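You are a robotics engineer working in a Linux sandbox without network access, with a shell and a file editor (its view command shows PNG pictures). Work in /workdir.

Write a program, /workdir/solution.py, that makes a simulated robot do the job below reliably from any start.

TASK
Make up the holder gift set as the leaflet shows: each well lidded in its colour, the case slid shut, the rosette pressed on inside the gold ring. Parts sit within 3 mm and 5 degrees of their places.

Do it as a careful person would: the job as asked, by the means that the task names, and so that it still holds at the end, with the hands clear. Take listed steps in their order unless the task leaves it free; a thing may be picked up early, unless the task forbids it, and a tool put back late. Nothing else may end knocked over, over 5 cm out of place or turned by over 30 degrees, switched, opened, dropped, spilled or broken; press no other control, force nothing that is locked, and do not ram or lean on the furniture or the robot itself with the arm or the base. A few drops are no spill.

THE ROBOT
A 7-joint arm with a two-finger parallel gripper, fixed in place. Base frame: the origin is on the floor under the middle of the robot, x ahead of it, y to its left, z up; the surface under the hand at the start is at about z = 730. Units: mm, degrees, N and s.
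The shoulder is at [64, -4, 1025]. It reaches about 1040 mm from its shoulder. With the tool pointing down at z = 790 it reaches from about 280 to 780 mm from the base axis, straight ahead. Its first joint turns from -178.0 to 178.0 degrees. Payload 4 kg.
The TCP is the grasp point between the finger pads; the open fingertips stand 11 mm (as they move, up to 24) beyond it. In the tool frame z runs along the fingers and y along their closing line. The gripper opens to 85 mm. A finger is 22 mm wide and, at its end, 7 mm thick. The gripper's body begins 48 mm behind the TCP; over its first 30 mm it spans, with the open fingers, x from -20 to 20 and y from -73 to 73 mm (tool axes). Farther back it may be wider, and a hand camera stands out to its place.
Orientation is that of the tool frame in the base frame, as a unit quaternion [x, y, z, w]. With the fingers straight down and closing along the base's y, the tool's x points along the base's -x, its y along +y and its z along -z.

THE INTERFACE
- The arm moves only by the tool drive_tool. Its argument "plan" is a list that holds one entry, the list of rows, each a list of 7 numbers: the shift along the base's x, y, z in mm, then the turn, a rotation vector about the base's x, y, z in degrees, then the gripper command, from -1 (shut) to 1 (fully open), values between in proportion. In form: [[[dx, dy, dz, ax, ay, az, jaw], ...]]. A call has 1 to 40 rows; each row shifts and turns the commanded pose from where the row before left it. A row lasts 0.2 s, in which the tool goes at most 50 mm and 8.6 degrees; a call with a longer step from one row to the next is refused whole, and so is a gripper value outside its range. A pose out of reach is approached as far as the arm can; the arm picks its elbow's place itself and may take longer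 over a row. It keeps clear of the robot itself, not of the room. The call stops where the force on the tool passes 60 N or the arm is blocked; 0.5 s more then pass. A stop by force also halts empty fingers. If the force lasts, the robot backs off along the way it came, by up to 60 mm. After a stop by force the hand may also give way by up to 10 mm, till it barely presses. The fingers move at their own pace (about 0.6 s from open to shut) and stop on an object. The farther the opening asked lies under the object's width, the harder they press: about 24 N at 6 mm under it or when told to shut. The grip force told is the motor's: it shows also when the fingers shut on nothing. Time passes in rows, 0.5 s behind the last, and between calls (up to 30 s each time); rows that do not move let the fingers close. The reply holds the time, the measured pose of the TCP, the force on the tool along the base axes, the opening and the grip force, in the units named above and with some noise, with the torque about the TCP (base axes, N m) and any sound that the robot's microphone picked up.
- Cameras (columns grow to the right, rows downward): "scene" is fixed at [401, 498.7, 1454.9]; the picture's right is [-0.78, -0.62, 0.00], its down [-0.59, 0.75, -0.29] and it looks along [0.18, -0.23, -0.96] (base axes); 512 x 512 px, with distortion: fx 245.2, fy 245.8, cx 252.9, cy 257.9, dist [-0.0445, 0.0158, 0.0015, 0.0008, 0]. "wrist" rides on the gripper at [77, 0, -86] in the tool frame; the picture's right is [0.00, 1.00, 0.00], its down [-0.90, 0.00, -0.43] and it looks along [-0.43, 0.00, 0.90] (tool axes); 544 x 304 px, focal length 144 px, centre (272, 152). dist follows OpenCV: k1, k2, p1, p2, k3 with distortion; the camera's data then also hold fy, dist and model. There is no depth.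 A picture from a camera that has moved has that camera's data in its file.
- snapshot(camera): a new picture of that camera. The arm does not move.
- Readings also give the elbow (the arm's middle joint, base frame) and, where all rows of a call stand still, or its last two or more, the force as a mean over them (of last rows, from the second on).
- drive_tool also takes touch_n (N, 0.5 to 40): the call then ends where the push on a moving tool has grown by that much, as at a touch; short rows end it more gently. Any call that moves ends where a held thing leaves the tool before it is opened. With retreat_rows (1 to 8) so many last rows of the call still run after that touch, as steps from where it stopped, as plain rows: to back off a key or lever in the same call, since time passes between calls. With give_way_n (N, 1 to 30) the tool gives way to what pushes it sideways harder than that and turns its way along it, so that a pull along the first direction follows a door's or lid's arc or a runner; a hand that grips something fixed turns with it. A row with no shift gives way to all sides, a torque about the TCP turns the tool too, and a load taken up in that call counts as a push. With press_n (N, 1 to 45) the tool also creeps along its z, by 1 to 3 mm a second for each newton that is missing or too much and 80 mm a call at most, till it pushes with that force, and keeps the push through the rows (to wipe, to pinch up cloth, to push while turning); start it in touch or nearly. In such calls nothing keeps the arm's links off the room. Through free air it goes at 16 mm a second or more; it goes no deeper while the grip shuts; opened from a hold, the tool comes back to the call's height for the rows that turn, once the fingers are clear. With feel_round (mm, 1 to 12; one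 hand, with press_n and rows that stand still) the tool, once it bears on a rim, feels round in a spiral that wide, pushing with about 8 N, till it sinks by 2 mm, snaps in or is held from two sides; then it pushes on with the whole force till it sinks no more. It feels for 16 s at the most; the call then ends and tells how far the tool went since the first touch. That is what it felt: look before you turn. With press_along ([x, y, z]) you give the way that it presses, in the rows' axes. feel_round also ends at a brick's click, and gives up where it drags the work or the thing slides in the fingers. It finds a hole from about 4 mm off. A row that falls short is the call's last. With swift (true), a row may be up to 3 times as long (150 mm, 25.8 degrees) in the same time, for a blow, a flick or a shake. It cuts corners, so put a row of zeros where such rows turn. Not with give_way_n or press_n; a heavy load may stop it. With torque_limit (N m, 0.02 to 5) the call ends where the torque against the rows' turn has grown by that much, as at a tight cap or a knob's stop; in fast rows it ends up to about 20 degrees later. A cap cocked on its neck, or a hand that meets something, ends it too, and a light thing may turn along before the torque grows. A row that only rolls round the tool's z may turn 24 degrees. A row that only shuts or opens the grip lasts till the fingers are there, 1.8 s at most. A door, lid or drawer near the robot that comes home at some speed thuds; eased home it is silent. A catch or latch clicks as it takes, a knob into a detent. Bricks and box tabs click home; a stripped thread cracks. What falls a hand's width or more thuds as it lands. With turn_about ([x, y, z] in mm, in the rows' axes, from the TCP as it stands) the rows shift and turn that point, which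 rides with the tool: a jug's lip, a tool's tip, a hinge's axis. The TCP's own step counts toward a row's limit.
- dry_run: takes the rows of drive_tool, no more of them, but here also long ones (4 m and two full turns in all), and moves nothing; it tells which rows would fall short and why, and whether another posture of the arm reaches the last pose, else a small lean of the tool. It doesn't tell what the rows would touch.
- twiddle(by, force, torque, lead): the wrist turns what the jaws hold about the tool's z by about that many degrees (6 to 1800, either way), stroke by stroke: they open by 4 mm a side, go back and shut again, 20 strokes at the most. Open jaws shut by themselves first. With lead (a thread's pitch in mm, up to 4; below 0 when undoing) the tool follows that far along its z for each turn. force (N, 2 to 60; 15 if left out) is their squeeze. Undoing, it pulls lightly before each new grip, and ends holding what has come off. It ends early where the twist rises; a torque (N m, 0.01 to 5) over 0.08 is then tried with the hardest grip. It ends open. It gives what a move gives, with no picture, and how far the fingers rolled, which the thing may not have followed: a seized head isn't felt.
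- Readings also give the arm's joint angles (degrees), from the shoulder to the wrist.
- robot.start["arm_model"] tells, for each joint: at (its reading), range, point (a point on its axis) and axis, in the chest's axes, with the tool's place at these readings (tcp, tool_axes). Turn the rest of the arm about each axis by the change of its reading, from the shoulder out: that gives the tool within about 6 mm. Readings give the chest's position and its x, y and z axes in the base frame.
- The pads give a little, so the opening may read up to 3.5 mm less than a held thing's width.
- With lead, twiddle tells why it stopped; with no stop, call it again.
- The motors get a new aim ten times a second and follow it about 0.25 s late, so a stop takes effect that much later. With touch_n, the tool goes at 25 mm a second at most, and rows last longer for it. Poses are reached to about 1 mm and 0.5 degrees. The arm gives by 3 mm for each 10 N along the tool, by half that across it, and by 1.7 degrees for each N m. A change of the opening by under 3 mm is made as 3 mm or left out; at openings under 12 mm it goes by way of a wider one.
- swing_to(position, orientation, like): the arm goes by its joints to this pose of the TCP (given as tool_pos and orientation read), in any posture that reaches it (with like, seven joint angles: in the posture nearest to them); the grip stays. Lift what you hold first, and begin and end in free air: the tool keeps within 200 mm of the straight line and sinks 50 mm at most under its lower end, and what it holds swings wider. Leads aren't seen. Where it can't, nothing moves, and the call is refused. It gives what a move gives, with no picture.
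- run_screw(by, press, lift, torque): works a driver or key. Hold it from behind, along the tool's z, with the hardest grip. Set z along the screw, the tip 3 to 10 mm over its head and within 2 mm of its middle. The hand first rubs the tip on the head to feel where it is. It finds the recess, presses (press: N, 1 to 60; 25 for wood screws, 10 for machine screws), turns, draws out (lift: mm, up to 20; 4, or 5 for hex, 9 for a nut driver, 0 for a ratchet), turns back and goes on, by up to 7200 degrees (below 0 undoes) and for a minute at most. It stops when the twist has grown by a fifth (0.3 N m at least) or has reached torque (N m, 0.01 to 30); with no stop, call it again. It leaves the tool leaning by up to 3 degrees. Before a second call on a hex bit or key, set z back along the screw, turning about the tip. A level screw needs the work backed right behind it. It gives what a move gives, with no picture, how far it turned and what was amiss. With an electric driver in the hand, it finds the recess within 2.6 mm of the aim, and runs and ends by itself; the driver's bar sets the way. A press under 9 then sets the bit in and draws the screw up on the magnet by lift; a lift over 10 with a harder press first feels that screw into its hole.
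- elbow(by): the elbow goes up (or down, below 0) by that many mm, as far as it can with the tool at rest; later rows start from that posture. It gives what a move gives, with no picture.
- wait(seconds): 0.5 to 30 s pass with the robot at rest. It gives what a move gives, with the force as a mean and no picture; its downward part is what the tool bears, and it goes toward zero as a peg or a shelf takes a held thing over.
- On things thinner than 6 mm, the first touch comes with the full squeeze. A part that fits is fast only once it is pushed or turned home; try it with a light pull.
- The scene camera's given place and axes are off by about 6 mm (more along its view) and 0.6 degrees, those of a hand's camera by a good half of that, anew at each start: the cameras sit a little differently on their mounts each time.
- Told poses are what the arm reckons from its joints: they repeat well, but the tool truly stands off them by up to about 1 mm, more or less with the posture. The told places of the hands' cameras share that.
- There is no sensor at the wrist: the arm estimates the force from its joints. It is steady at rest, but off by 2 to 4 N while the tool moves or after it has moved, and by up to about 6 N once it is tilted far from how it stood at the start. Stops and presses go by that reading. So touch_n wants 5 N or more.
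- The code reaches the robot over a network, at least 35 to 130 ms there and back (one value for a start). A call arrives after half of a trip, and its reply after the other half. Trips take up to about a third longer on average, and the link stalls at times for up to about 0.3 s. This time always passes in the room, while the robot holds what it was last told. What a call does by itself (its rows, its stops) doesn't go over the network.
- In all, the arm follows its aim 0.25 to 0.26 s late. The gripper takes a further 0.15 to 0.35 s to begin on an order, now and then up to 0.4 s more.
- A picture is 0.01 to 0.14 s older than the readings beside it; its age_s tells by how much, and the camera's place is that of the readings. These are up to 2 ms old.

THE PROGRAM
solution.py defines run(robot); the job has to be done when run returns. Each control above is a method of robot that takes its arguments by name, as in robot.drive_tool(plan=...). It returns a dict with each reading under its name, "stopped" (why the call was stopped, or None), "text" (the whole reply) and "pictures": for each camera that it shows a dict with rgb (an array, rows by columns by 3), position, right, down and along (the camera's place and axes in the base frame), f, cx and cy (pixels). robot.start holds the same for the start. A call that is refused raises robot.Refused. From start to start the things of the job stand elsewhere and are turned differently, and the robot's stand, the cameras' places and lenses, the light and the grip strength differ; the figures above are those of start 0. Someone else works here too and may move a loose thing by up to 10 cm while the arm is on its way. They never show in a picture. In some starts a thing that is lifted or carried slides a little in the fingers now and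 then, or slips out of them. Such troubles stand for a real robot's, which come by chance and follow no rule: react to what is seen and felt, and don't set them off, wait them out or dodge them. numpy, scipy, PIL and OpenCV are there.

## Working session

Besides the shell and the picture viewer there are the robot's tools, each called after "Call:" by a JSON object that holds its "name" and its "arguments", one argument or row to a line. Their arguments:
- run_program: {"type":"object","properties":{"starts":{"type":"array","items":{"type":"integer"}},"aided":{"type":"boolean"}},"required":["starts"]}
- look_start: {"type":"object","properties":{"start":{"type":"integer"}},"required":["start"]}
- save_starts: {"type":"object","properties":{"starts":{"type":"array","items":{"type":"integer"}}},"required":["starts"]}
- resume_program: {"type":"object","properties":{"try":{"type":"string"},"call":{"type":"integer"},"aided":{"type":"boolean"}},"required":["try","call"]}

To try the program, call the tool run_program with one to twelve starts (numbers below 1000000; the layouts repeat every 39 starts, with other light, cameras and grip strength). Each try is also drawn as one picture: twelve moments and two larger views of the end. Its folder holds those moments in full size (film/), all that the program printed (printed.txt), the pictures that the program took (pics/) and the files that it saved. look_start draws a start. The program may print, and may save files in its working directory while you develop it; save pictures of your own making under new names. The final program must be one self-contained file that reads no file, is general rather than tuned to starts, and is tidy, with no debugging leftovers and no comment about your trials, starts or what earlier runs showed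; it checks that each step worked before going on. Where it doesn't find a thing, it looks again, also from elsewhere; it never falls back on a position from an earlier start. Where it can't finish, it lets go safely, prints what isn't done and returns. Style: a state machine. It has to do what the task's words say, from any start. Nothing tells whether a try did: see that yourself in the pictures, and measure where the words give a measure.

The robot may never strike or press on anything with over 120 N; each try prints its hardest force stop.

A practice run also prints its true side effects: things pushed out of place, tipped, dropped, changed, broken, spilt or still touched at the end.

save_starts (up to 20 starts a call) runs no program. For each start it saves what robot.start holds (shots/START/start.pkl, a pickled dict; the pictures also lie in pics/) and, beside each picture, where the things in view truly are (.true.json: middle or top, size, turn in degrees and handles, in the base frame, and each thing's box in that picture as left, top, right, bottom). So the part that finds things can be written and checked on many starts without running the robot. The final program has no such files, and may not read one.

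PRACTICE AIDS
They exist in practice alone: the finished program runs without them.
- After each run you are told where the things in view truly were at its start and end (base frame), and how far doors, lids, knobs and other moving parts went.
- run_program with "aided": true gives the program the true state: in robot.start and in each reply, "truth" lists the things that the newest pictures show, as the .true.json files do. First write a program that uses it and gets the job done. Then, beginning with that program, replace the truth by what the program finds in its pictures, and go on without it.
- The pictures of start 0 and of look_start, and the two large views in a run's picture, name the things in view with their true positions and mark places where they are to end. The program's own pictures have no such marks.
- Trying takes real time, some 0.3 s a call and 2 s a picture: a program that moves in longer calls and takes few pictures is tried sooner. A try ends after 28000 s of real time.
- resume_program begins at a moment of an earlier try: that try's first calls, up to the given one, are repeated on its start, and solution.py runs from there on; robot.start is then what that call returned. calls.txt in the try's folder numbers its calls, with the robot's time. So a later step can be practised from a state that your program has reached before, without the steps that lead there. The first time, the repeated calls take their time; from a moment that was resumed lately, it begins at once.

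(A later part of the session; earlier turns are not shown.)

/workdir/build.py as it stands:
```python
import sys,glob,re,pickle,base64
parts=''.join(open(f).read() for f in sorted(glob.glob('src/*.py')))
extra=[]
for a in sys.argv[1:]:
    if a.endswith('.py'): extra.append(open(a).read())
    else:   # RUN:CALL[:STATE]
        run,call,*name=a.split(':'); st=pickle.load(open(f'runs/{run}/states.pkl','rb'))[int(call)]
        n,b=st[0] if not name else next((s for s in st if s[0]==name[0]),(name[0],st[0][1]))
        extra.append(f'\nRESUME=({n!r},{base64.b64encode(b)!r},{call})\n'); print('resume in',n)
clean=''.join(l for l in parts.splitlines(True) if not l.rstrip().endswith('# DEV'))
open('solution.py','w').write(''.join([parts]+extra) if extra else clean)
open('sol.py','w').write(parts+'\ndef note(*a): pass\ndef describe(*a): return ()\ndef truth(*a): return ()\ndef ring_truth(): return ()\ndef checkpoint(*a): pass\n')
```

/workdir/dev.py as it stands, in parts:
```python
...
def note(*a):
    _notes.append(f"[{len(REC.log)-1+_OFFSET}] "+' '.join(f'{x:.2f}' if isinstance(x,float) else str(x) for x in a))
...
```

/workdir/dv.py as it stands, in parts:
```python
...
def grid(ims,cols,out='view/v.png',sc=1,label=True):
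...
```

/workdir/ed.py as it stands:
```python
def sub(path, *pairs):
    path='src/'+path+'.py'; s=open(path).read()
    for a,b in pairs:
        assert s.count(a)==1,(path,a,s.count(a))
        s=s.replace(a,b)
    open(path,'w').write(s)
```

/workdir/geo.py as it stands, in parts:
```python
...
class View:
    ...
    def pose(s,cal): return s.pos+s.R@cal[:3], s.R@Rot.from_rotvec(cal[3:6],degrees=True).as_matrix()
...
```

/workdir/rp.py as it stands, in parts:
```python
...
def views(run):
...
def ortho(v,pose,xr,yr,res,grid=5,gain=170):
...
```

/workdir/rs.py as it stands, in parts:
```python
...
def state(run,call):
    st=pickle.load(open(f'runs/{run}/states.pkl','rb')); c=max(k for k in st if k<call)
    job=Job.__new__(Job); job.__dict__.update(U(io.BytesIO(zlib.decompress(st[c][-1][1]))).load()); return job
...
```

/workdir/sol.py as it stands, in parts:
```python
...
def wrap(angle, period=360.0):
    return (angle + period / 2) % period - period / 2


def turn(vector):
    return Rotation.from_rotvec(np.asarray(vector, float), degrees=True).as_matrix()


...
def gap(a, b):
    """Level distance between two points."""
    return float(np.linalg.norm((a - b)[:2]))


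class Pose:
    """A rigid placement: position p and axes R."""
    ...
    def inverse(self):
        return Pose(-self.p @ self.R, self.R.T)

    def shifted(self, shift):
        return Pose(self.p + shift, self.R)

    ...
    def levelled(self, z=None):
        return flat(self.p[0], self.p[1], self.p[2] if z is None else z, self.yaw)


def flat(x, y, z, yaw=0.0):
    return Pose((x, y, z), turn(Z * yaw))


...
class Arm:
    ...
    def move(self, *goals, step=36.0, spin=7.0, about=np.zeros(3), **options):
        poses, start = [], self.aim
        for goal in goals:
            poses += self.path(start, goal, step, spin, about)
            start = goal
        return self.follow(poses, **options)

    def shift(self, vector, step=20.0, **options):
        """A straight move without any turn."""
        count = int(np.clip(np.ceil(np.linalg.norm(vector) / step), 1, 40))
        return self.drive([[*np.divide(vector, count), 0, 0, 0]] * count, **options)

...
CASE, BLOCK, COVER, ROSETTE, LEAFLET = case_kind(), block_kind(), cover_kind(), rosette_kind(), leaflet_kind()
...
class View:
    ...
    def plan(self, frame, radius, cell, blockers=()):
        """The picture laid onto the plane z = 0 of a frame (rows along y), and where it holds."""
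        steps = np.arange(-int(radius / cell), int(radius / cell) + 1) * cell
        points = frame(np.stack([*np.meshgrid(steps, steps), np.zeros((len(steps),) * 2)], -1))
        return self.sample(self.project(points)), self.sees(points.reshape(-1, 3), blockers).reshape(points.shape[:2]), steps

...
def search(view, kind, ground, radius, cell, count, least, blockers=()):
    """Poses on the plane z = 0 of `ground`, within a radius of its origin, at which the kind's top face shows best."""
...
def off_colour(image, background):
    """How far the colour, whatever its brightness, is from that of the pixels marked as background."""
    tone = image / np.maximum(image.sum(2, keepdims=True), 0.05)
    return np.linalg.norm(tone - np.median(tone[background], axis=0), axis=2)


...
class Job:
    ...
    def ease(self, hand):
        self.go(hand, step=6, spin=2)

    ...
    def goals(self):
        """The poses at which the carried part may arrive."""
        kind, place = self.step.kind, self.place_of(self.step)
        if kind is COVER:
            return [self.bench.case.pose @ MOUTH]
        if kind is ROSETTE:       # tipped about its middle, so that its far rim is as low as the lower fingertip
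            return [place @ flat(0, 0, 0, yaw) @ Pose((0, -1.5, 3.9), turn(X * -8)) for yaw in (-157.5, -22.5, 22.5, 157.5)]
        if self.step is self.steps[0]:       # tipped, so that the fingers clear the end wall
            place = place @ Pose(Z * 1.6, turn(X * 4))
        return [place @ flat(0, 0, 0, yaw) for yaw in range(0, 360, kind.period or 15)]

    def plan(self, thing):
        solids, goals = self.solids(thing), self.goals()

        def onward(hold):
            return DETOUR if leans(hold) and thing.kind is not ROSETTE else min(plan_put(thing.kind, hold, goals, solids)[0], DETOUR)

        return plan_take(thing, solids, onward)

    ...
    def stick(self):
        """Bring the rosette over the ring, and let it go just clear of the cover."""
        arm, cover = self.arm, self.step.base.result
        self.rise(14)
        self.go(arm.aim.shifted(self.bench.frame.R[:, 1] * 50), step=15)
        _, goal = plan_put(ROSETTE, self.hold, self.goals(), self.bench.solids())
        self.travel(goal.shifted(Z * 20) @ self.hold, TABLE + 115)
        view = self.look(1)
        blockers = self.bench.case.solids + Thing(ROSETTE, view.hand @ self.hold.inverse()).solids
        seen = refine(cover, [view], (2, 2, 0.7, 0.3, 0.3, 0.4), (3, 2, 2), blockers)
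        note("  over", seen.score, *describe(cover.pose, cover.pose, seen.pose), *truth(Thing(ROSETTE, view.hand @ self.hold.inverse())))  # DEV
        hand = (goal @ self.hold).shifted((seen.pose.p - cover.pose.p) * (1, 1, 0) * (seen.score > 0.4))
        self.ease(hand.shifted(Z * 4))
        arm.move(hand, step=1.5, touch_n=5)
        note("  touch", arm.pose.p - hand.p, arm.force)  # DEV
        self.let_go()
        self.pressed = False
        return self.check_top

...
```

```bash
cd /workdir && python3 sm.py 063
```

```text
# 063_start1 {'grasp': 12, 'carry': 11, 'hunt': 3, 'recover': 1, 'examine': 1, 'review': 1, 'check_top': 5, 'herd': 3, 'nudge': 2} 
    [76] grip 0.00 33.60 [0. 0.2 0.7]
    [186] STOP stopped in row 10: the held thing left the tool
    [186] SOUND heard: thud
    [186] LOST at [ 113.5 -114.3 97.3]
    [190] lies ERR [-15.9 38.4 97.1] yaw 0.0 tilt 0
    [294] ring [2.3 0.6 0. ] False ERR [ 0.7 -0.7 1.3] yaw -19.1 tilt 0 TRUE [ 1.8 -0. ]
    [301] ring [2.3 0.8 0. ] False ERR [ 0.7 -0.9 1.2] yaw -19.1 tilt 0 TRUE [ 1.8 -0. ]
    [308] ring [2.3 0.9 0. ] False ERR [ 0.1 -0.1 1.3] yaw -19.1 tilt 0 TRUE [2.5 0.7]
    [315] ring [2.3 0.7 0. ] True ERR [ 0.8 -0.3 1.2] yaw -19.1 tilt 0 TRUE [ 1.8 -0. ]
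    END rosette-ring [1.8 0. ] cover-case [-0.4  0. ]
# 063_start2 {'review': 1, 'herd': 3} 
    [44] held block 0.93 2 [0.2 0.1 3.2] [-0.3 0.5 0.4] 44.80 ERR [-0.4 -0.7 0.3] yaw -0.3 tilt 0
    [274] ring [ 1. -0. 0.] False ERR [-0.1 -0.1 0.9] yaw -22.2 tilt 0 TRUE [ 1.1 -0.7]
    [281] ring [1.3 0.2 0. ] True ERR [0.4 0.2 1. ] yaw -22.3 tilt 0 TRUE [ 1.1 -0.7]
    END rosette-ring [ 1.1 -0.7] cover-case [-0.4  0. ]
# 063_start3 {'grasp': 11, 'carry': 11, 'review': 1, 'rest': 1, 'herd': 3} 
    [288] ring [1.1 1.5 0. ] False ERR [-0.6 -0.3 1.2] yaw -20.9 tilt 0 TRUE [1.1 2.1]
    [295] ring [1.2 1.2 0. ] True ERR [-0.8 0.1 1. ] yaw -21.0 tilt 0 TRUE [0.4 1.4]
    END rosette-ring [0.4 1.4] cover-case [ 0.3 -0.7]
# 063_start4 {'review': 1, 'herd': 3} 
    [268] ring [ 0.9 -1.7 0. ] False ERR [ 0.7 -0.7 1.2] yaw -22.2 tilt 0 TRUE [ 1.1 -2.1]
    [275] ring [ 0.9 -1.8 0. ] True ERR [1. 0. 1.] yaw -22.3 tilt 0 TRUE [ 1.1 -2.1]
    END rosette-ring [ 1.1 -2.1] cover-case [-0.4  0. ]
# 063_start7 {'grasp': 11, 'carry': 11, 'recover': 1, 'examine': 1, 'review': 1, 'check_top': 4, 'herd': 4, 'nudge': 1} 
    [68] FELT [-2.4 0.1 0.3] [11.5 3.9 4.4]
    [84] held block 0.91 2 [0.6 0.1 4.4] [ 0.5 0. -0.2] 44.90 ERR [0.6 0.2 1.3] yaw -0.3 tilt 1
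    [100] FELT [1.8 1.1 0.3] [-1.1 1.8 6.8]
    [209] STOP stopped in row 12: the held thing left the tool
    [209] SOUND heard: thud
    [209] LOST at [ 70.4 -56.7 98.1]
    [213] lies ERR [ 69.9 -36.3 65.9] yaw 0.0 tilt 0
    [220] held red lid 0.00 2 [-0. -0. 0.] [-0. -0. -0.] 14.00 ERR [ 0.7 -2.5 -0.3] yaw 0.0 tilt 1
    [336] ring [2.3 0.3 0. ] False ERR [ 1.3 -1.1 1.1] yaw -12.3 tilt 0 TRUE [ 1.8 -0. ]
    [343] ring [2.3 0.4 0. ] False ERR [ 1.3 -1.1 0.8] yaw -12.3 tilt 0 TRUE [ 1.8 -0. ]
    [350] ring [2.3 0.2 0. ] True ERR [ 1.2 -0.8 0.8] yaw -12.4 tilt 0 TRUE [ 1.8 -0. ]
    END rosette-ring [1.8 0. ] cover-case [-0.4  0. ]
# 063_start9 {'review': 1, 'herd': 3} 
    [225] pushed [-0.2 4.5 1.3] [-0.9 4.4 -0.3]
    [270] ring [-0.8 1.6 0. ] False ERR [0.7 0.4 1.2] yaw -20.5 tilt 0 TRUE [-1.8 0.7]
    [277] ring [-0.7 1.7 0. ] True ERR [-0.3 0.1 1. ] yaw -20.5 tilt 0 TRUE [-1.1 1.4]
    END rosette-ring [-1.1  1.4] cover-case [ 0.3 -0.7]
# 063_start10 {'review': 1, 'herd': 4} 
    [274] ring [ 0.8 -1.6 0. ] False ERR [0.3 0.1 1. ] yaw 19.9 tilt 0 TRUE [ 0.4 -1.4]
    [281] ring [ 0.8 -1.5 0. ] True ERR [0.5 0.3 1.1] yaw 19.9 tilt 0 TRUE [ 0.4 -1.4]
    END rosette-ring [ 0.4 -1.4] cover-case [-0.4  1.4]
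# 063_start12 {'grasp': 17, 'carry': 17, 'recover': 6, 'examine': 3, 'review': 1, 'rest': 3, 'check_top': 5, 'herd': 3} 
    [23] STOP stopped in row 5: the held thing left the tool
    [23] LOST at [ -94.4 -192.6 21.5]
    [27] lies ERR [ 0.7 -0.4 21.8] yaw -0.1 tilt 0
    [71] STOP stopped in row 6: the held thing left the tool
    [71] SOUND heard: thud
    [71] LOST at [-204.1 -126.7 93. ]
    [75] lies ERR [59.9 29.6 93.3] yaw 5.5 tilt 0
    [83] STOP stopped in row 3: the held thing left the tool
    [83] LOST at [-260.4 -153.9 92.4]
    [87] lies ERR [12.1 -4.6 92.7] yaw 2.4 tilt 0
    [96] held block 0.89 2 [ 0.8 -0.1 6.6] [-0.2 0.7 -0. ] 44.80 ERR [-0.1 0.6 1.5] yaw -0.2 tilt 0
    [238] STOP stopped in row 24: the held thing left the tool
    [238] LOST at [ -99.9 -141.9 96.1]
    [242] lies ERR [-77. 34.6 91.6] yaw 37.5 tilt 0
    [244] result 0.14 [13.1 48.7 -0.5] [ 0. -0. 0.2] ERR [ 41.9 230.7 60.9] yaw 144.1 tilt 0
    [255] STOP stopped in row 1: the held thing left the tool
    [255] LOST at [-111. -167.7 95.1]
    [259] lies ERR [-0.1 -0.2 90.6] yaw -0.2 tilt 0
    [261] result 0.13 [15.3 48.8 0.5] [-0. -0. -0.1] ERR [135.4 217. 61.8] yaw 179.9 tilt 0
    [281] STOP stopped in row 6: the held thing left the tool
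    [281] LOST at [-201.1 -171.3 77.7]
    [285] lies ERR [ 1.7 1.8 73.2] yaw 0.3 tilt 0
    [292] held cover 0.95 2 [-0.9 1.1 4.9] [-1.8 -0.2 -0.1] 12.00 ERR [-0.2 -0.2 -0.2] yaw 0.5 tilt 2
    [357] ring [-1.2 0.5 0. ] False ERR [-1.2 0.2 1. ] yaw 21.0 tilt 0 TRUE [-1.1 -0. ]
    [364] ring [-1.2 0.6 0. ] True ERR [-1. 1.2 1.1] yaw 20.9 tilt 0 TRUE [-1.1 -0. ]
    END rosette-ring [-1.1  0. ] cover-case [ 0.3 -0.7]
# 063_start13 {'review': 1, 'hunt': 1, 'herd': 2} 
    [222] seen rosette 0.8555292 [-234.1 -32.4 0. ] ERR [1.2 3.4 0.5] yaw -11.7 tilt 0
    [257] ring [1.1 0.1 0. ] False ERR [0.9 1.1 0.9] yaw 21.9 tilt 0 TRUE [ 0.4 -0. ]
    [264] ring [-0.1 0.7 0. ] True ERR [-0.3 2.7 0.9] yaw 21.9 tilt 0 TRUE [-0.3 -0.7]
    END rosette-ring [-0.3 -0.7] cover-case [ 0.3 -0.7]
# 063_start17 {'review': 1, 'herd': 3} 
    [225] pushed [1.1 3.2 0.9] [3.3 3.7 0.5]
    [267] ring [2. 0.3 0. ] False ERR [ 0.8 -0.8 1. ] yaw 22.0 tilt 0 TRUE [1.8 1.4]
    [274] ring [1.8 0.4 0. ] True ERR [ 0.7 -0.5 0.9] yaw 22.0 tilt 0 TRUE [1.1 0.7]
    END rosette-ring [1.1 0.7] cover-case [-0.4  0. ]
```

```bash
cd /workdir && grep -v '==' runs/063_start7/notes.txt | sed -n 1,62p | cut -c1-170 | grep -v -E 'down|grip|seen|edge'
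```

```text
[11] case [596.41, 283.78, 730.0] -45.24 0.71 [0.414, -0.904, 0.106, 0.272, 0.226, -0.06] ERR [ 1.2 -0.6  0.5] yaw -0.2 tilt 0
[18] block in pocket 1 cost 23.61 tip 0.00 lean 0.00 roll 8.96
[24]   held block 0.90 2 [ 0.4  0.1 -0.6] [-0.   0.2  0.1] 45.30 ERR [ 0.9 -1.3  0.3] yaw -0.5 tilt 0
[26]   held block 0.91 2 [ 0.2  0.  -0.2] [-0.1 -0.  -0.1] 45.30 ERR [ 0.4 -0.1  0.7] yaw 0.0 tilt 4
[26]   case 0.56 [-0.2 -0.4  0.5] [ 0.  0. -0.]
[29]   touch (0, 0) [0.8 0.5 7.1] [-0.5  2.4  0.7]
[31]   touch (-1.4, -0.5) [-1.7  0.6  6.5] [-2.4  1.4 -0.1]
[33]   touch (0.5, 1.4) [1.4 0.5 7. ] [-1.9  0.6 -0.2]
[35]   touch (1.4, -0.5) [ 0.5 -1.8  7.3] [-2.2  1.2 -0.8]
[37]   touch (-1.1, 1.1) [-0.4  2.5  0.1] [-1.2  0.8  0.6]
[43]   case 0.59 [ 0.1 -0.6  0.3] [ 0.  0. -0.]
[43]   result 0.99 [ 0.8 -0.2  0. ] [-0.   0.3 -0.3] ERR [ 0.5 -0.8  0.6] yaw -0.5 tilt 0
[44] block in pocket 2 cost 4.10 tip 0.00 lean 0.00 roll 17.55
[50]   held block 1.00 2 [ 0.8 -0.   0.3] [ 0.2 -0.4  0.3] 44.90 ERR [ 0.5 -1.7  0.2] yaw -0.1 tilt 0
[52]   held block 0.91 2 [ 0.4  0.1 -0.8] [-0.4  0.7 -0. ] 44.90 ERR [-0.3 -0.5  1. ] yaw -0.1 tilt 1
[52]   case 0.64 [-0.1 -0.2  0.1] [ 0.  0. -0.]
[55]   touch (0, 0) [ 0.6 -0.5  7.7] [-2.4  0.6  1.2]
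[57]   touch (-1.4, -0.5) [-1.3  1.3  5.4] [-1.9  1.8 -1.5]
[59]   touch (0.5, 1.4) [1.3 0.3 9. ] [-1.6  0.1  1.6]
[61]   touch (1.4, -0.5) [ 1.2 -1.1  8.8] [-1.5  2.  -0.3]
[63]   touch (-1.1, 1.1) [-1.   1.1  5.2] [-2.6  0.6  1.4]
[65]   touch (0, -1.6) [-0.  -0.7  8.8] [-1.2  1.2  0.4]
[67]   touch (0, 0) [-0.7 -0.1  5.2] [-1.3  3.9 -0.1]
[68]   FELT [-2.4  0.1  0.3] [11.5  3.9  4.4]
[75]   case 0.53 [-0.7 -1.1 -0.1] [ 0.   0.  -0.1]
[75]   result 0.99 [-1.1  1.   0.7] [-0.4 -0.   0. ] ERR [ 1.5 -0.3  1.3] yaw -0.2 tilt 0
[76] block in pocket 3 cost 8.15 tip 0.00 lean 0.00 roll 21.46
[82]   held block 0.91 2 [ 0.6 -0.1 -0.5] [-0.6  0.1  0.4] 44.90 ERR [-0.1 -1.1  1. ] yaw -0.7 tilt 0
[84]   held block 0.91 2 [0.6 0.1 4.4] [ 0.5  0.  -0.2] 44.90 ERR [0.6 0.2 1.3] yaw -0.3 tilt 1
[84]   case 0.56 [-1.1 -0.8 -0.2] [ 0.  0. -0.]
[87]   touch (0, 0) [0.1 0.  8.3] [-1.3  1.5  0.4]
[89]   touch (-1.4, -0.5) [-1.2  1.4  6.6] [-2.5  0.7  0.2]
[91]   touch (0.5, 1.4) [ 1.5 -0.3  9.2] [-1.2  0.4  0.2]
[93]   touch (1.4, -0.5) [ 0.7 -1.3  9.2] [-1.2  1.9  1.2]
[95]   touch (-1.1, 1.1) [-0.1  1.4  5.7] [-1.5  1.2  0.3]
[97]   touch (0, -1.6) [-1.6 -1.   5.4] [-1.   2.2  0.3]
[99]   touch (0, 0) [0.  0.5 5.6] [-1.1  1.3  0.9]
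[100]   FELT [1.8 1.1 0.3] [-1.1  1.8  6.8]
[106]   case 0.48 [ 0.3  1.1 -0.4] [0.  0.  0.1]
[106]   result 0.99 [-0.9 -0.4  0.7] [-0.2  0.2  0.1] ERR [ 0.9 -1.7  1.3] yaw -0.1 tilt 0
[107] red lid on the far well of block 1 cost 9.10 tip 0.00 lean 0.00 roll -1.15
[113]   held red lid 0.82 2 [1.5 0.6 0. ] [ 0.  0. -0.] 14.00 ERR [ 0.6 -1.1  0.2] yaw 0.0 tilt 1
[115]   held red lid 0.67 2 [-0.3 -0.4  0. ] [ 0. -0. -0.] 14.00 ERR [ 0.2 -0.2  0.1] yaw -0.0 tilt 1
[115]   case 0.56 [0.5 0.5 0.3] [ 0.  0. -0.]
[118]   touch (0, 0) [-0.1  0.  -0.8] [-2.4 -0.3  4.8]
[119]   stirred [ 0.4  0.2 -0.8] [-2.4  0.5  4.4]
[125]   case 0.51 [0.8 0.5 0.3] [ 0.  0. -0.]
[125]   result 0.99 [ 1.4 -0.5 -0.5] [-0.6 -0.3 -0. ] ERR [-0.1 -1.7 -0.3] yaw 0.0 tilt 0
[126] yellow lid on the far well of block 2 cost 12.78 tip 0.00 lean 0.00 roll 5.37
```

```bash
cd /workdir && cat > t26.py <<'EOF'
from rs import *
import glob
ims=[];lab=[]
for d in sorted(glob.glob('runs/056*')+glob.glob('runs/061*')+glob.glob('runs/06[3-9]*')):
    run=d[5:]; txt=open(d+'/notes.txt').read()
    m=list(re.finditer(r'\[(\d+)\]   over (.*)',txt))
    if not m: continue
    c=int(m[-1][1]); L=log(run)
    if L[0][2]['t']>1: continue
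    r=re.search(r'\]   ring \[(.*?)\]',txt[m[-1].end():])
    if not r: continue
    V,case=views(run); v=V[c]
    try: job=state(run,c)
    except Exception as e: print(run,e); continue
    spot=np.array(r[1].split(),float); cov=job.steps[-2].result.pose
    ros=v.hand@job.hold.inverse()
    t=[t for t in L[-1][2]['truth'] if 'rosette' in t['name']]
    print(run,'yaw %.0f'%wrap(ros.yaw-cov.yaw),'err(rosette frame)',(ros.levelled().R.T@cov.R@spot)[:2],'hand y',ros.R[:,1]@v.hand.R[:,1]>0,'case',spot[:2],'tyaw %.0f'%wrap(t[0]['yaw']+45,45),'open',v.opening,m[-1][2][:45])
    ims.append(ortho(v,ros@Pose(Z*5),(-32,32),(-32,32),.35,0)); 
    for rr in (20,): cv2.circle(ims[-1],(int(32/.35),int(32/.35)),int(rr/.35),(0,255,255),1)
    lab.append(run[2:3]+'_'+run[9:])
grid(ims,6,label=lab)
EOF
python3 t26.py
```

```text
056_start11 yaw 23 err(rosette frame) [-0.02  1.52] hand y False case [-0.6  1.4] tyaw -21 open 40.5 0.85 [0.1 0.1 0.3] [-0.   0.1  0. ] ERR [ 1. 
056_start14 yaw 22 err(rosette frame) [0.35 1.37] hand y False case [-0.2  1.4] tyaw -1 open 37.5 0.86 [-0.5  0.6 -0.1] [ 0.  0. -0.] ERR [-0.1
056_start15 yaw -157 err(rosette frame) [-0.38 -1.68] hand y True case [-0.3  1.7] tyaw 19 open 40.3 0.88 [ 0.  -0.2 -0.2] [-0.  0.  0.] ERR [-0.4
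056_start16 yaw -158 err(rosette frame) [-1.25  1.7 ] hand y True case [ 1.8 -1.1] tyaw 18 open 40.5 0.92 [ 0.3 -0.1 -0.1] [ 0.1  0.  -0. ] ERR [-
056_start18 yaw 22 err(rosette frame) [0.13 1.35] hand y False case [-0.4  1.3] tyaw -17 open 40.3 0.85 [0.1 0.6 0.5] [0. 0. 0.] ERR [-1.5  0.2 
056_start35 yaw 22 err(rosette frame) [ 0.96 -0.83] hand y False case [ 1.2 -0.4] tyaw 18 open 40.4 0.61 [ 0.2 -0.2 -0. ] [-0.   0.1  0. ] ERR [-
061_start0 yaw -158 err(rosette frame) [-0.   1.3] hand y True case [ 0.5 -1.2] tyaw 20 open 40.3 0.88 [ 0.3  0.2 -0. ] [-0. -0.  0.] ERR [-1.6
061_start5 yaw -157 err(rosette frame) [-0.13  2.01] hand y True case [ 0.9 -1.8] tyaw -10 open 39.6 0.88 [ 0.1 -0.1 -0.4] [-0.  0. -0.] ERR [-1.4
061_start6 yaw 22 err(rosette frame) [-1.05 -0.98] hand y False case [-0.6 -1.3] tyaw -15 open 40.0 0.95 [-0.2  0.6  0.3] [-0.   0.1 -0. ] ERR [-
061_start8 yaw 22 err(rosette frame) [-1.08  1.85] hand y False case [-1.7  1.3] tyaw 19 open 40.3 0.86 [-0.4  0.3 -0. ] [ 0.   0.1 -0. ] ERR [-
063_start1 yaw -158 err(rosette frame) [-2.36  0.32] hand y True case [2.3 0.6] tyaw 19 open 40.3 0.83 [ 0.1  0.2 -0.2] [ 0.   0.1 -0. ] ERR [-
063_start10 yaw -158 err(rosette frame) [-0.13  1.78] hand y True case [ 0.8 -1.6] tyaw -20 open 40.4 0.95 [0.1 0.3 0. ] [ 0.   0.1 -0. ] ERR [-1.4
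063_start12 yaw -22 err(rosette frame) [-1.3   0.01] hand y True case [-1.2  0.5] tyaw -21 open 40.5 0.91 [ 0.2 -0.1 -0.2] [ 0.   0.1 -0. ] ERR [ 
063_start13 yaw -158 err(rosette frame) [-1.05  0.33] hand y True case [1.1 0.1] tyaw -22 open 40.5 0.52 [-0.1 -0.6 -0.7] [0.  0.2 0.1] ERR [-0.7
063_start17 yaw -157 err(rosette frame) [-1.96  0.5 ] hand y True case [2.  0.3] tyaw -22 open 40.5 0.90 [-0.  -0.2  0.3] [ 0.  -0.1 -0. ] ERR [-
063_start2 yaw -158 err(rosette frame) [-0.93  0.38] hand y True case [ 1. -0.] tyaw 22 open 40.3 0.93 [-0.4 -0.3 -0.2] [-0.   0.1  0. ] ERR [-
063_start3 yaw -22 err(rosette frame) [0.44 1.81] hand y True case [1.1 1.5] tyaw 21 open 40.5 0.98 [0.1 0.3 0.1] [ 0. -0.  0.] ERR [-1.   0
063_start4 yaw -158 err(rosette frame) [-0.18  1.91] hand y True case [ 0.9 -1.7] tyaw 22 open 40.5 0.73 [ 0.   0.1 -0.4] [ 0.  0. -0.] ERR [-0.3
063_start7 yaw -157 err(rosette frame) [-2.24  0.61] hand y True case [2.3 0.3] tyaw 12 open 40.0 0.83 [-0.4  0.  -0. ] [-0.  0.  0.] ERR [-0.6
063_start9 yaw -158 err(rosette frame) [ 0.14 -1.78] hand y True case [-0.8  1.6] tyaw 20 open 40.3 0.69 [-0.6  0.5  0.2] [-0. -0.  0.] ERR [-1.1
```

View /workdir/view/v.png

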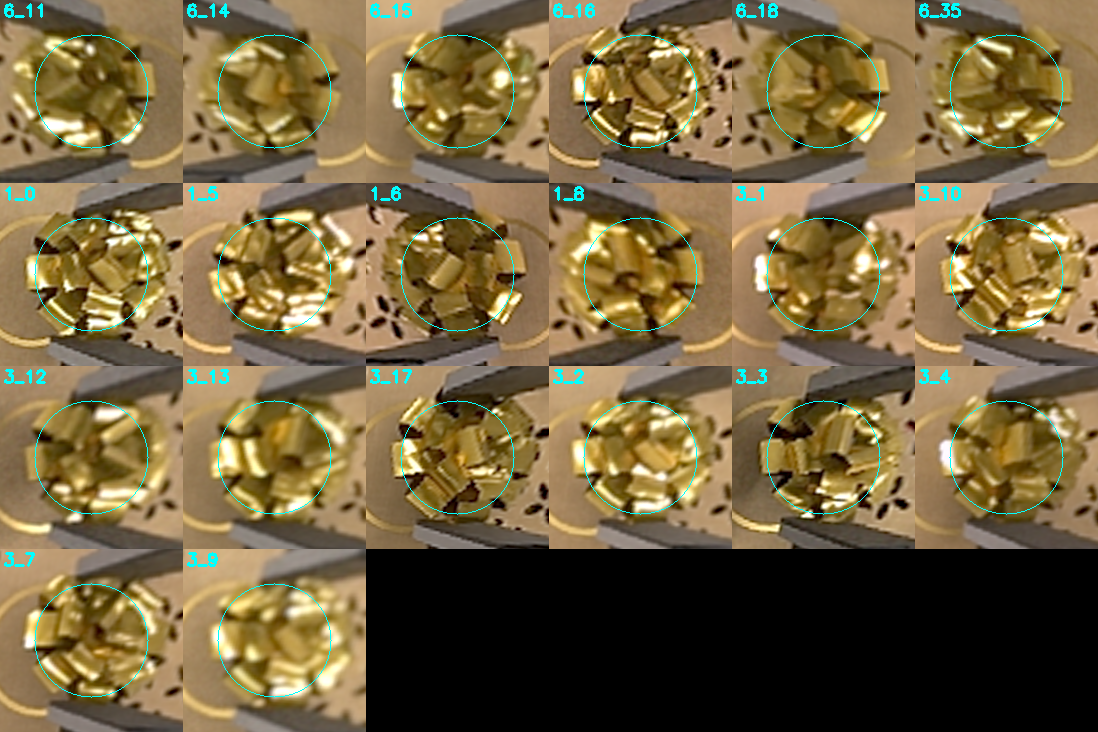

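```bash
cd /workdir && cat > t27.py <<'EOF'
from rs import *
import glob
D=[]
for d in sorted(glob.glob('runs/056*')+glob.glob('runs/061*')+glob.glob('runs/06[3-9]*')):
    run=d[5:]; txt=open(d+'/notes.txt').read()
    m=list(re.finditer(r'\[(\d+)\]   over (.*)\n(.*)',txt))
    if not m: continue
    c=int(m[-1][1]); L=log(run)
    if L[0][2]['t']>1: continue
    r=re.search(r'\]   ring \[(.*?)\]',txt[m[-1].end():])
    if not r: continue
    V,case=views(run); v=V[c]; job=state(run,c)
    spot=np.array(r[1].split(),float); cov=job.steps[-2].result.pose
    ros=v.hand@job.hold.inverse(); e=(ros.levelled().R.T@cov.R@spot); s=np.sign(ros.R[:,0]@v.hand.R[:,0])
    fr=ros@Pose(Z*8,turn(Z*(0 if s>0 else 180)))
    image,clear,steps=v.plan(fr,36,.5); x,y=np.meshgrid(steps,steps)
    con=off_colour(image,clear&(np.abs(y)<12)&(np.abs(x)>32))
    gold=(con>0.5*np.median(con[np.hypot(x,y)<15]))
    band=np.abs(y)<12
    prof=(gold*band).sum(0)/band.sum(0)
    hi=prof[(steps>15)&(steps<31)].sum()*.5+15; lo=-(prof[(steps<-15)&(steps>-31)].sum()*.5+15)
    Ls=[o for n,k,o in L[c:c+6] if 'tool_pos' in o]
    insets=re.findall(r'inset (\S+)',txt)
    D.append((s*e[0],lo,hi))
    print(run,'ex %.1f lo %.1f hi %.1f mid %.1f'%(s*e[0],lo,hi,(lo+hi)/2),'| ey %.1f'%e[1],'inset',insets[-1],m[-1][3][5:],[round(o['grasp_force'],1) for o in Ls[:3]],v.opening)
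D=np.array(D); print(np.corrcoef(np.c_[D,D[:,1]+D[:,2]].T)[0])
EOF
python3 t27.py
```

```text
056_start11 ex -0.0 lo -20.3 hi 19.1 mid -0.6 | ey 1.5 inset 13.23    touch [-0.  -0.5  0.3] [ 0.7  0.4 -0.1] [0.9, 0.7, 0.0] 40.5
056_start14 ex 0.3 lo -19.6 hi 20.5 mid 0.5 | ey 1.4 inset 8.88    touch [-0.2  0.7 -0.5] [ 0.7 -1.4  0.8] [1.4, 1.8, 0.0] 37.5
056_start15 ex 0.4 lo -21.3 hi 20.4 mid -0.4 | ey -1.7 inset 14.75    touch [-0.3  0.5 -0.1] [0.8 1.1 0.3] [1.3, 1.8, 0.1] 40.3
056_start16 ex 1.2 lo -20.7 hi 20.9 mid 0.1 | ey 1.7 inset 12.02    touch [ 0.1  0.5 -0.1] [ 0.6  1.4 -0.8] [0.6, 0.8, 0.0] 40.5
056_start18 ex 0.1 lo -20.9 hi 20.3 mid -0.3 | ey 1.4 inset 11.36    touch [-0.1 -0.2 -0.1] [ 0.3 -0.5 -0.2] [1.0, 0.8, 0.0] 40.3
056_start35 ex 1.0 lo -19.8 hi 20.1 mid 0.1 | ey -0.8 inset 8.82    touch [-0.2  0.7  0.3] [ 0.5 -1.   0.7] [0.5, 0.8, 0.0] 40.4
061_start0 ex 0.0 lo -20.9 hi 20.9 mid 0.0 | ey 1.3 inset 7.57    touch [ 0.1  0.1 -0.2] [-1.3  0.3  1.3] [0.4, 0.7, 0.6] 40.3
061_start5 ex 0.1 lo -21.0 hi 20.2 mid -0.4 | ey 2.0 inset 11.39    touch [-0.2 -0.5  0. ] [-0.1  0.7 -0.4] [1.8, 2.6, 0.0] 39.6
061_start6 ex -1.0 lo -20.9 hi 20.9 mid 0.0 | ey -1.0 inset 10.44    touch [-0.6 -0.1 -0.1] [-0.3 -0.1  0.2] [1.5, 0.9, 0.1] 40.0
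061_start8 ex -1.1 lo -20.1 hi 19.3 mid -0.4 | ey 1.8 inset 10.47    touch [-0.4 -0.1 -0.1] [-2.4  1.3 -0.4] [2.0, 1.7, 0.1] 40.3
063_start1 ex 2.4 lo -20.9 hi 21.3 mid 0.2 | ey 0.3 inset 11.37    touch [ 0.9 -0.   0.4] [-1.7  0.9  0.3] [0.9, 0.5, 0.1] 40.3
063_start10 ex 0.1 lo -20.6 hi 20.0 mid -0.3 | ey 1.8 inset 12.24    touch [-0.5 -0.4 -0.2] [-0.8 -1.4  0.3] [1.8, 1.4, 0.1] 40.4
063_start12 ex 1.3 lo -20.4 hi 21.1 mid 0.4 | ey 0.0 inset 9.61    touch [0.3 0.1 0.5] [-1.8  1.4  0.5] [0.2, 0.5, 0.4] 40.5
063_start13 ex 1.1 lo -18.6 hi 18.1 mid -0.2 | ey 0.3 inset 8.11    touch [-0.3  0.   0.2] [ 0.3 -1.9  1.9] [1.6, 1.4, 0.1] 40.5
063_start17 ex 2.0 lo -21.3 hi 20.0 mid -0.6 | ey 0.5 inset 10.90    touch [ 0.2  0.  -0.2] [ 2.3 -0.3  0.3] [1.1, 1.0, 0.1] 40.5
063_start2 ex 0.9 lo -20.7 hi 21.2 mid 0.3 | ey 0.4 inset 12.74    touch [-0.8  0.3 -0.6] [-0.3 -0.1 -2.4] [0.9, 0.8, 0.1] 40.3
063_start3 ex -0.4 lo -21.3 hi 20.6 mid -0.4 | ey 1.8 inset 11.39    touch [-0.2  0.   0.2] [ 1.4 -2.2  0.9] [1.5, 2.1, 0.1] 40.5
063_start4 ex 0.2 lo -20.4 hi 20.6 mid 0.1 | ey 1.9 inset 11.58    touch [-1.3 -0.5  0.3] [1.4 0.3 1.3] [1.4, 1.1, 0.0] 40.5
063_start7 ex 2.2 lo -20.6 hi 21.0 mid 0.2 | ey 0.6 inset 9.23    touch [ 0.9  0.6 -0.4] [-0.3  1.2  0.4] [1.1, 1.1, 0.0] 40.0
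063_start9 ex -0.1 lo -20.7 hi 19.5 mid -0.6 | ey -1.8 inset 5.88    touch [0.3 0.2 0.1] [ 0.5 -0.6  1.7] [0.6, 0.9, 0.0] 40.3
[1.   0.05 0.29 0.38]
```

```bash
cd /workdir && cat >> t27.py <<'EOF'
print()
for d in sorted(glob.glob('runs/056*')+glob.glob('runs/061*')+glob.glob('runs/06[3-9]*')):
    run=d[5:]; txt=open(d+'/notes.txt').read()
    m=list(re.finditer(r'\[(\d+)\]   over (.*)\n.*touch \[(.*?)\]',txt))
    if not m: continue
    c=int(m[-1][1]); L=log(run)
    if L[0][2]['t']>1: continue
    r=re.search(r'\]   ring \[(.*?)\]',txt[m[-1].end():])
    if not r: continue
    job=state(run,c); cov=job.steps[-2].result.pose; spot=np.array(r[1].split(),float)
    P=[Pose(o['tool_pos'],Rotation.from_quat(o['orientation']).as_matrix()) for n,k,o in L[c:c+5]]
    ros=P[2]@job.hold.inverse(); R=ros.levelled().R; res=R.T@np.array(m[-1][3].split(),float); e=R.T@cov.R@spot
    t=[t for t in L[c][2]['truth'] if 'rosette' in t['name']]
    tr=R.T@(np.array(t[0]['centre'])-(P[0]@job.hold.inverse())(Z*10.5)) if t else 0
    print(run,'e',e[:2].round(1),'res',res.round(1),'e-res',(e-res)[:2].round(1),'release drift',(R.T@(P[3].p-P[2].p)).round(1),'true in hand',np.round(tr,1),t and t[0]['tilt'])
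EOF
python3 t27.py | tail -20
```

```text
056_start15 ex 0.4 lo -21.3 hi 20.4 mid -0.4 | ey -1.7 inset 14.75    touch [-0.3  0.5 -0.1] [0.8 1.1 0.3] [1.3, 1.8, 0.1] 40.3
056_start16 ex 1.2 lo -20.7 hi 20.9 mid 0.1 | ey 1.7 inset 12.02    touch [ 0.1  0.5 -0.1] [ 0.6  1.4 -0.8] [0.6, 0.8, 0.0] 40.5
056_start18 ex 0.1 lo -20.9 hi 20.3 mid -0.3 | ey 1.4 inset 11.36    touch [-0.1 -0.2 -0.1] [ 0.3 -0.5 -0.2] [1.0, 0.8, 0.0] 40.3
056_start35 ex 1.0 lo -19.8 hi 20.1 mid 0.1 | ey -0.8 inset 8.82    touch [-0.2  0.7  0.3] [ 0.5 -1.   0.7] [0.5, 0.8, 0.0] 40.4
061_start0 ex 0.0 lo -20.9 hi 20.9 mid 0.0 | ey 1.3 inset 7.57    touch [ 0.1  0.1 -0.2] [-1.3  0.3  1.3] [0.4, 0.7, 0.6] 40.3
061_start5 ex 0.1 lo -21.0 hi 20.2 mid -0.4 | ey 2.0 inset 11.39    touch [-0.2 -0.5  0. ] [-0.1  0.7 -0.4] [1.8, 2.6, 0.0] 39.6
061_start6 ex -1.0 lo -20.9 hi 20.9 mid 0.0 | ey -1.0 inset 10.44    touch [-0.6 -0.1 -0.1] [-0.3 -0.1  0.2] [1.5, 0.9, 0.1] 40.0
061_start8 ex -1.1 lo -20.1 hi 19.3 mid -0.4 | ey 1.8 inset 10.47    touch [-0.4 -0.1 -0.1] [-2.4  1.3 -0.4] [2.0, 1.7, 0.1] 40.3
063_start1 ex 2.4 lo -20.9 hi 21.3 mid 0.2 | ey 0.3 inset 11.37    touch [ 0.9 -0.   0.4] [-1.7  0.9  0.3] [0.9, 0.5, 0.1] 40.3
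063_start10 ex 0.1 lo -20.6 hi 20.0 mid -0.3 | ey 1.8 inset 12.24    touch [-0.5 -0.4 -0.2] [-0.8 -1.4  0.3] [1.8, 1.4, 0.1] 40.4
063_start12 ex 1.3 lo -20.4 hi 21.1 mid 0.4 | ey 0.0 inset 9.61    touch [0.3 0.1 0.5] [-1.8  1.4  0.5] [0.2, 0.5, 0.4] 40.5
063_start13 ex 1.1 lo -18.6 hi 18.1 mid -0.2 | ey 0.3 inset 8.11    touch [-0.3  0.   0.2] [ 0.3 -1.9  1.9] [1.6, 1.4, 0.1] 40.5
063_start17 ex 2.0 lo -21.3 hi 20.0 mid -0.6 | ey 0.5 inset 10.90    touch [ 0.2  0.  -0.2] [ 2.3 -0.3  0.3] [1.1, 1.0, 0.1] 40.5
063_start2 ex 0.9 lo -20.7 hi 21.2 mid 0.3 | ey 0.4 inset 12.74    touch [-0.8  0.3 -0.6] [-0.3 -0.1 -2.4] [0.9, 0.8, 0.1] 40.3
063_start3 ex -0.4 lo -21.3 hi 20.6 mid -0.4 | ey 1.8 inset 11.39    touch [-0.2  0.   0.2] [ 1.4 -2.2  0.9] [1.5, 2.1, 0.1] 40.5
063_start4 ex 0.2 lo -20.4 hi 20.6 mid 0.1 | ey 1.9 inset 11.58    touch [-1.3 -0.5  0.3] [1.4 0.3 1.3] [1.4, 1.1, 0.0] 40.5
063_start7 ex 2.2 lo -20.6 hi 21.0 mid 0.2 | ey 0.6 inset 9.23    touch [ 0.9  0.6 -0.4] [-0.3  1.2  0.4] [1.1, 1.1, 0.0] 40.0
063_start9 ex -0.1 lo -20.7 hi 19.5 mid -0.6 | ey -1.8 inset 5.88    touch [0.3 0.2 0.1] [ 0.5 -0.6  1.7] [0.6, 0.9, 0.0] 40.3
[1.   0.05 0.29 0.38]
Traceback (most recent call last):
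  File "/workdir/t27.py", line 37, in <module>
    P=[Pose(o['tool_pos'],Rotation.from_quat(o['orientation']).as_matrix()) for n,k,o in L[c:c+5]]
            ~^^^^^^^^^^^^
KeyError: 'tool_pos'
```

```bash
cd /workdir && sed -i 's/for n,k,o in L\[c:c+5\]\]/for n,k,o in [L[c-1]]+L[c+1:c+6] if "tool_pos" in o]/' t27.py && python3 t27.py | tail -20
```

```text
056_start11 e [-0.   1.5] res [ 0.2 -0.5  0.3] e-res [-0.2  2. ] release drift [-0.   0.1  0. ] true in hand [-0.9  0.3  0.3] 8
056_start14 e [0.4 1.4] res [-0.5  0.6 -0.5] e-res [0.8 0.8] release drift [0.  0.  0.1] true in hand [-0.3  0.5  0.1] 8
056_start15 e [-0.4 -1.7] res [ 0.5 -0.3 -0.1] e-res [-0.8 -1.3] release drift [0.1 0.  0. ] true in hand [-0.2  0.1  0.1] 8
056_start16 e [-1.2  1.7] res [ 0.1 -0.5 -0.1] e-res [-1.3  2.2] release drift [ 0.1 -0.1  0.1] true in hand [-1.2  1.2 -1.6] 9
056_start18 e [0.1 1.4] res [-0.  -0.2 -0.1] e-res [0.1 1.6] release drift [0. 0. 0.] true in hand [ 0.8  0.  -0.3] 8
056_start35 e [ 1.  -0.8] res [-0.5  0.6  0.3] e-res [ 1.4 -1.4] release drift [ 0.1 -0.1  0.1] true in hand [1.6 0.8 0.2] 8
061_start0 e [-0.   1.3] res [-0.1 -0.1 -0.2] e-res [0.1 1.4] release drift [0. 0. 0.] true in hand [-1.   0.7  0. ] 8
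061_start5 e [-0.1  2. ] res [-0.   0.5  0. ] e-res [-0.1  1.5] release drift [0. 0. 0.] true in hand [-0.8  1.3 -0.2] 8
061_start6 e [-1.1 -1. ] res [-0.5 -0.3 -0.1] e-res [-0.5 -0.6] release drift [0. 0. 0.] true in hand [-0.2 -0.   0.8] 8
061_start8 e [-1.1  1.8] res [-0.3 -0.2 -0.1] e-res [-0.8  2.1] release drift [-0.1  0.2  0. ] true in hand [-0.7 -0.1 -0.4] 8
063_start1 e [-2.4  0.3] res [-0.8 -0.3  0.4] e-res [-1.5  0.7] release drift [ 0.2  0.2 -1.1] true in hand [-1.3 -0.1  0.2] 8
063_start10 e [-0.1  1.8] res [ 0.3  0.6 -0.2] e-res [-0.4  1.2] release drift [0. 0. 0.] true in hand [-0.6  1.1 -0.8] 8
063_start12 e [-1.3 -0. ] res [0.  0.3 0.5] e-res [-1.3 -0.3] release drift [0. 0. 0.] true in hand [-0.7 -0.5 -0.2] 8
063_start13 e [-1.1  0.3] res [0.3 0.1 0.2] e-res [-1.3  0.2] release drift [ 0.3 -0.4 -0.5] true in hand [ 0.4  0.7 -0.5] 8
063_start17 e [-2.   0.5] res [-0.2 -0.1 -0.2] e-res [-1.8  0.6] release drift [0.1 0.  0. ] true in hand [-1.5  0.5 -0.4] 8
063_start2 e [-0.9  0.4] res [ 0.9  0.  -0.6] e-res [-1.8  0.3] release drift [0.  0.  0.1] true in hand [-2.1  0.1 -0.3] 8
063_start3 e [0.4 1.8] res [-0.1 -0.2  0.2] e-res [0.5 2. ] release drift [ 0.3  0.2 -0.3] true in hand [ 1.2  0.8 -1.4] 8
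063_start4 e [-0.2  1.9] res [1.  1.  0.3] e-res [-1.2  1. ] release drift [-0.1 -0.   0. ] true in hand [-0.1  0.9 -0.5] 8
063_start7 e [-2.2  0.6] res [-0.6 -0.9 -0.4] e-res [-1.6  1.5] release drift [-0.   0.1  0. ] true in hand [-1.2 -0.1 -0.4] 8
063_start9 e [ 0.1 -1.8] res [-0.2 -0.3  0.1] e-res [ 0.3 -1.5] release drift [0. 0. 0.] true in hand [-0.4 -0.3 -0.2] 8
```

```bash
cd /workdir && cat > /tmp/e.py <<'EOF'
from ed import sub
sub('h_job',('''        if kind is ROSETTE:       # tipped about its middle, so that its far rim is as low as the lower fingertip
            return [place @ flat(0, 0, 0, yaw) @ Pose((0, -1.5, 3.9), turn(X * -8)) for yaw in (-157.5, -22.5, 22.5, 157.5)]
''','''        if kind is ROSETTE:       # tipped about its middle, so that its far rim meets the cover before the lower fingertip does
            return [place @ flat(0, 0, 0, yaw) @ Pose((0, -1.0, 2.8), turn(X * -11)) for yaw in (0, 180)]
'''),
('''        """Bring the rosette over the ring, and let it go just clear of the cover."""''','''        """Bring the rosette over the ring, and let it go as its rim meets the cover."""'''),
('''        self.ease(hand.shifted(Z * 4))
        arm.move(hand, step=1.5, touch_n=5)
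        note("  touch", arm.pose.p - hand.p, arm.force)  # DEV
''','''        self.ease(hand.shifted(Z * 6))
        for height in (2.5, 0):
            arm.move(hand.shifted(Z * height), step=1.5, touch_n=5)
            for _ in range(2):
                if gap(arm.pose.p, hand.p) > 0.45:
                    note("  trim", arm.pose.p - hand.p)  # DEV
                    arm.shift((hand.p - arm.pose.p) * (1, 1, 0))
        note("  touch", arm.pose.p - hand.p, arm.force)  # DEV
'''))
EOF
python3 /tmp/e.py && python3 build.py dev.py
```

```text
(no output)
```

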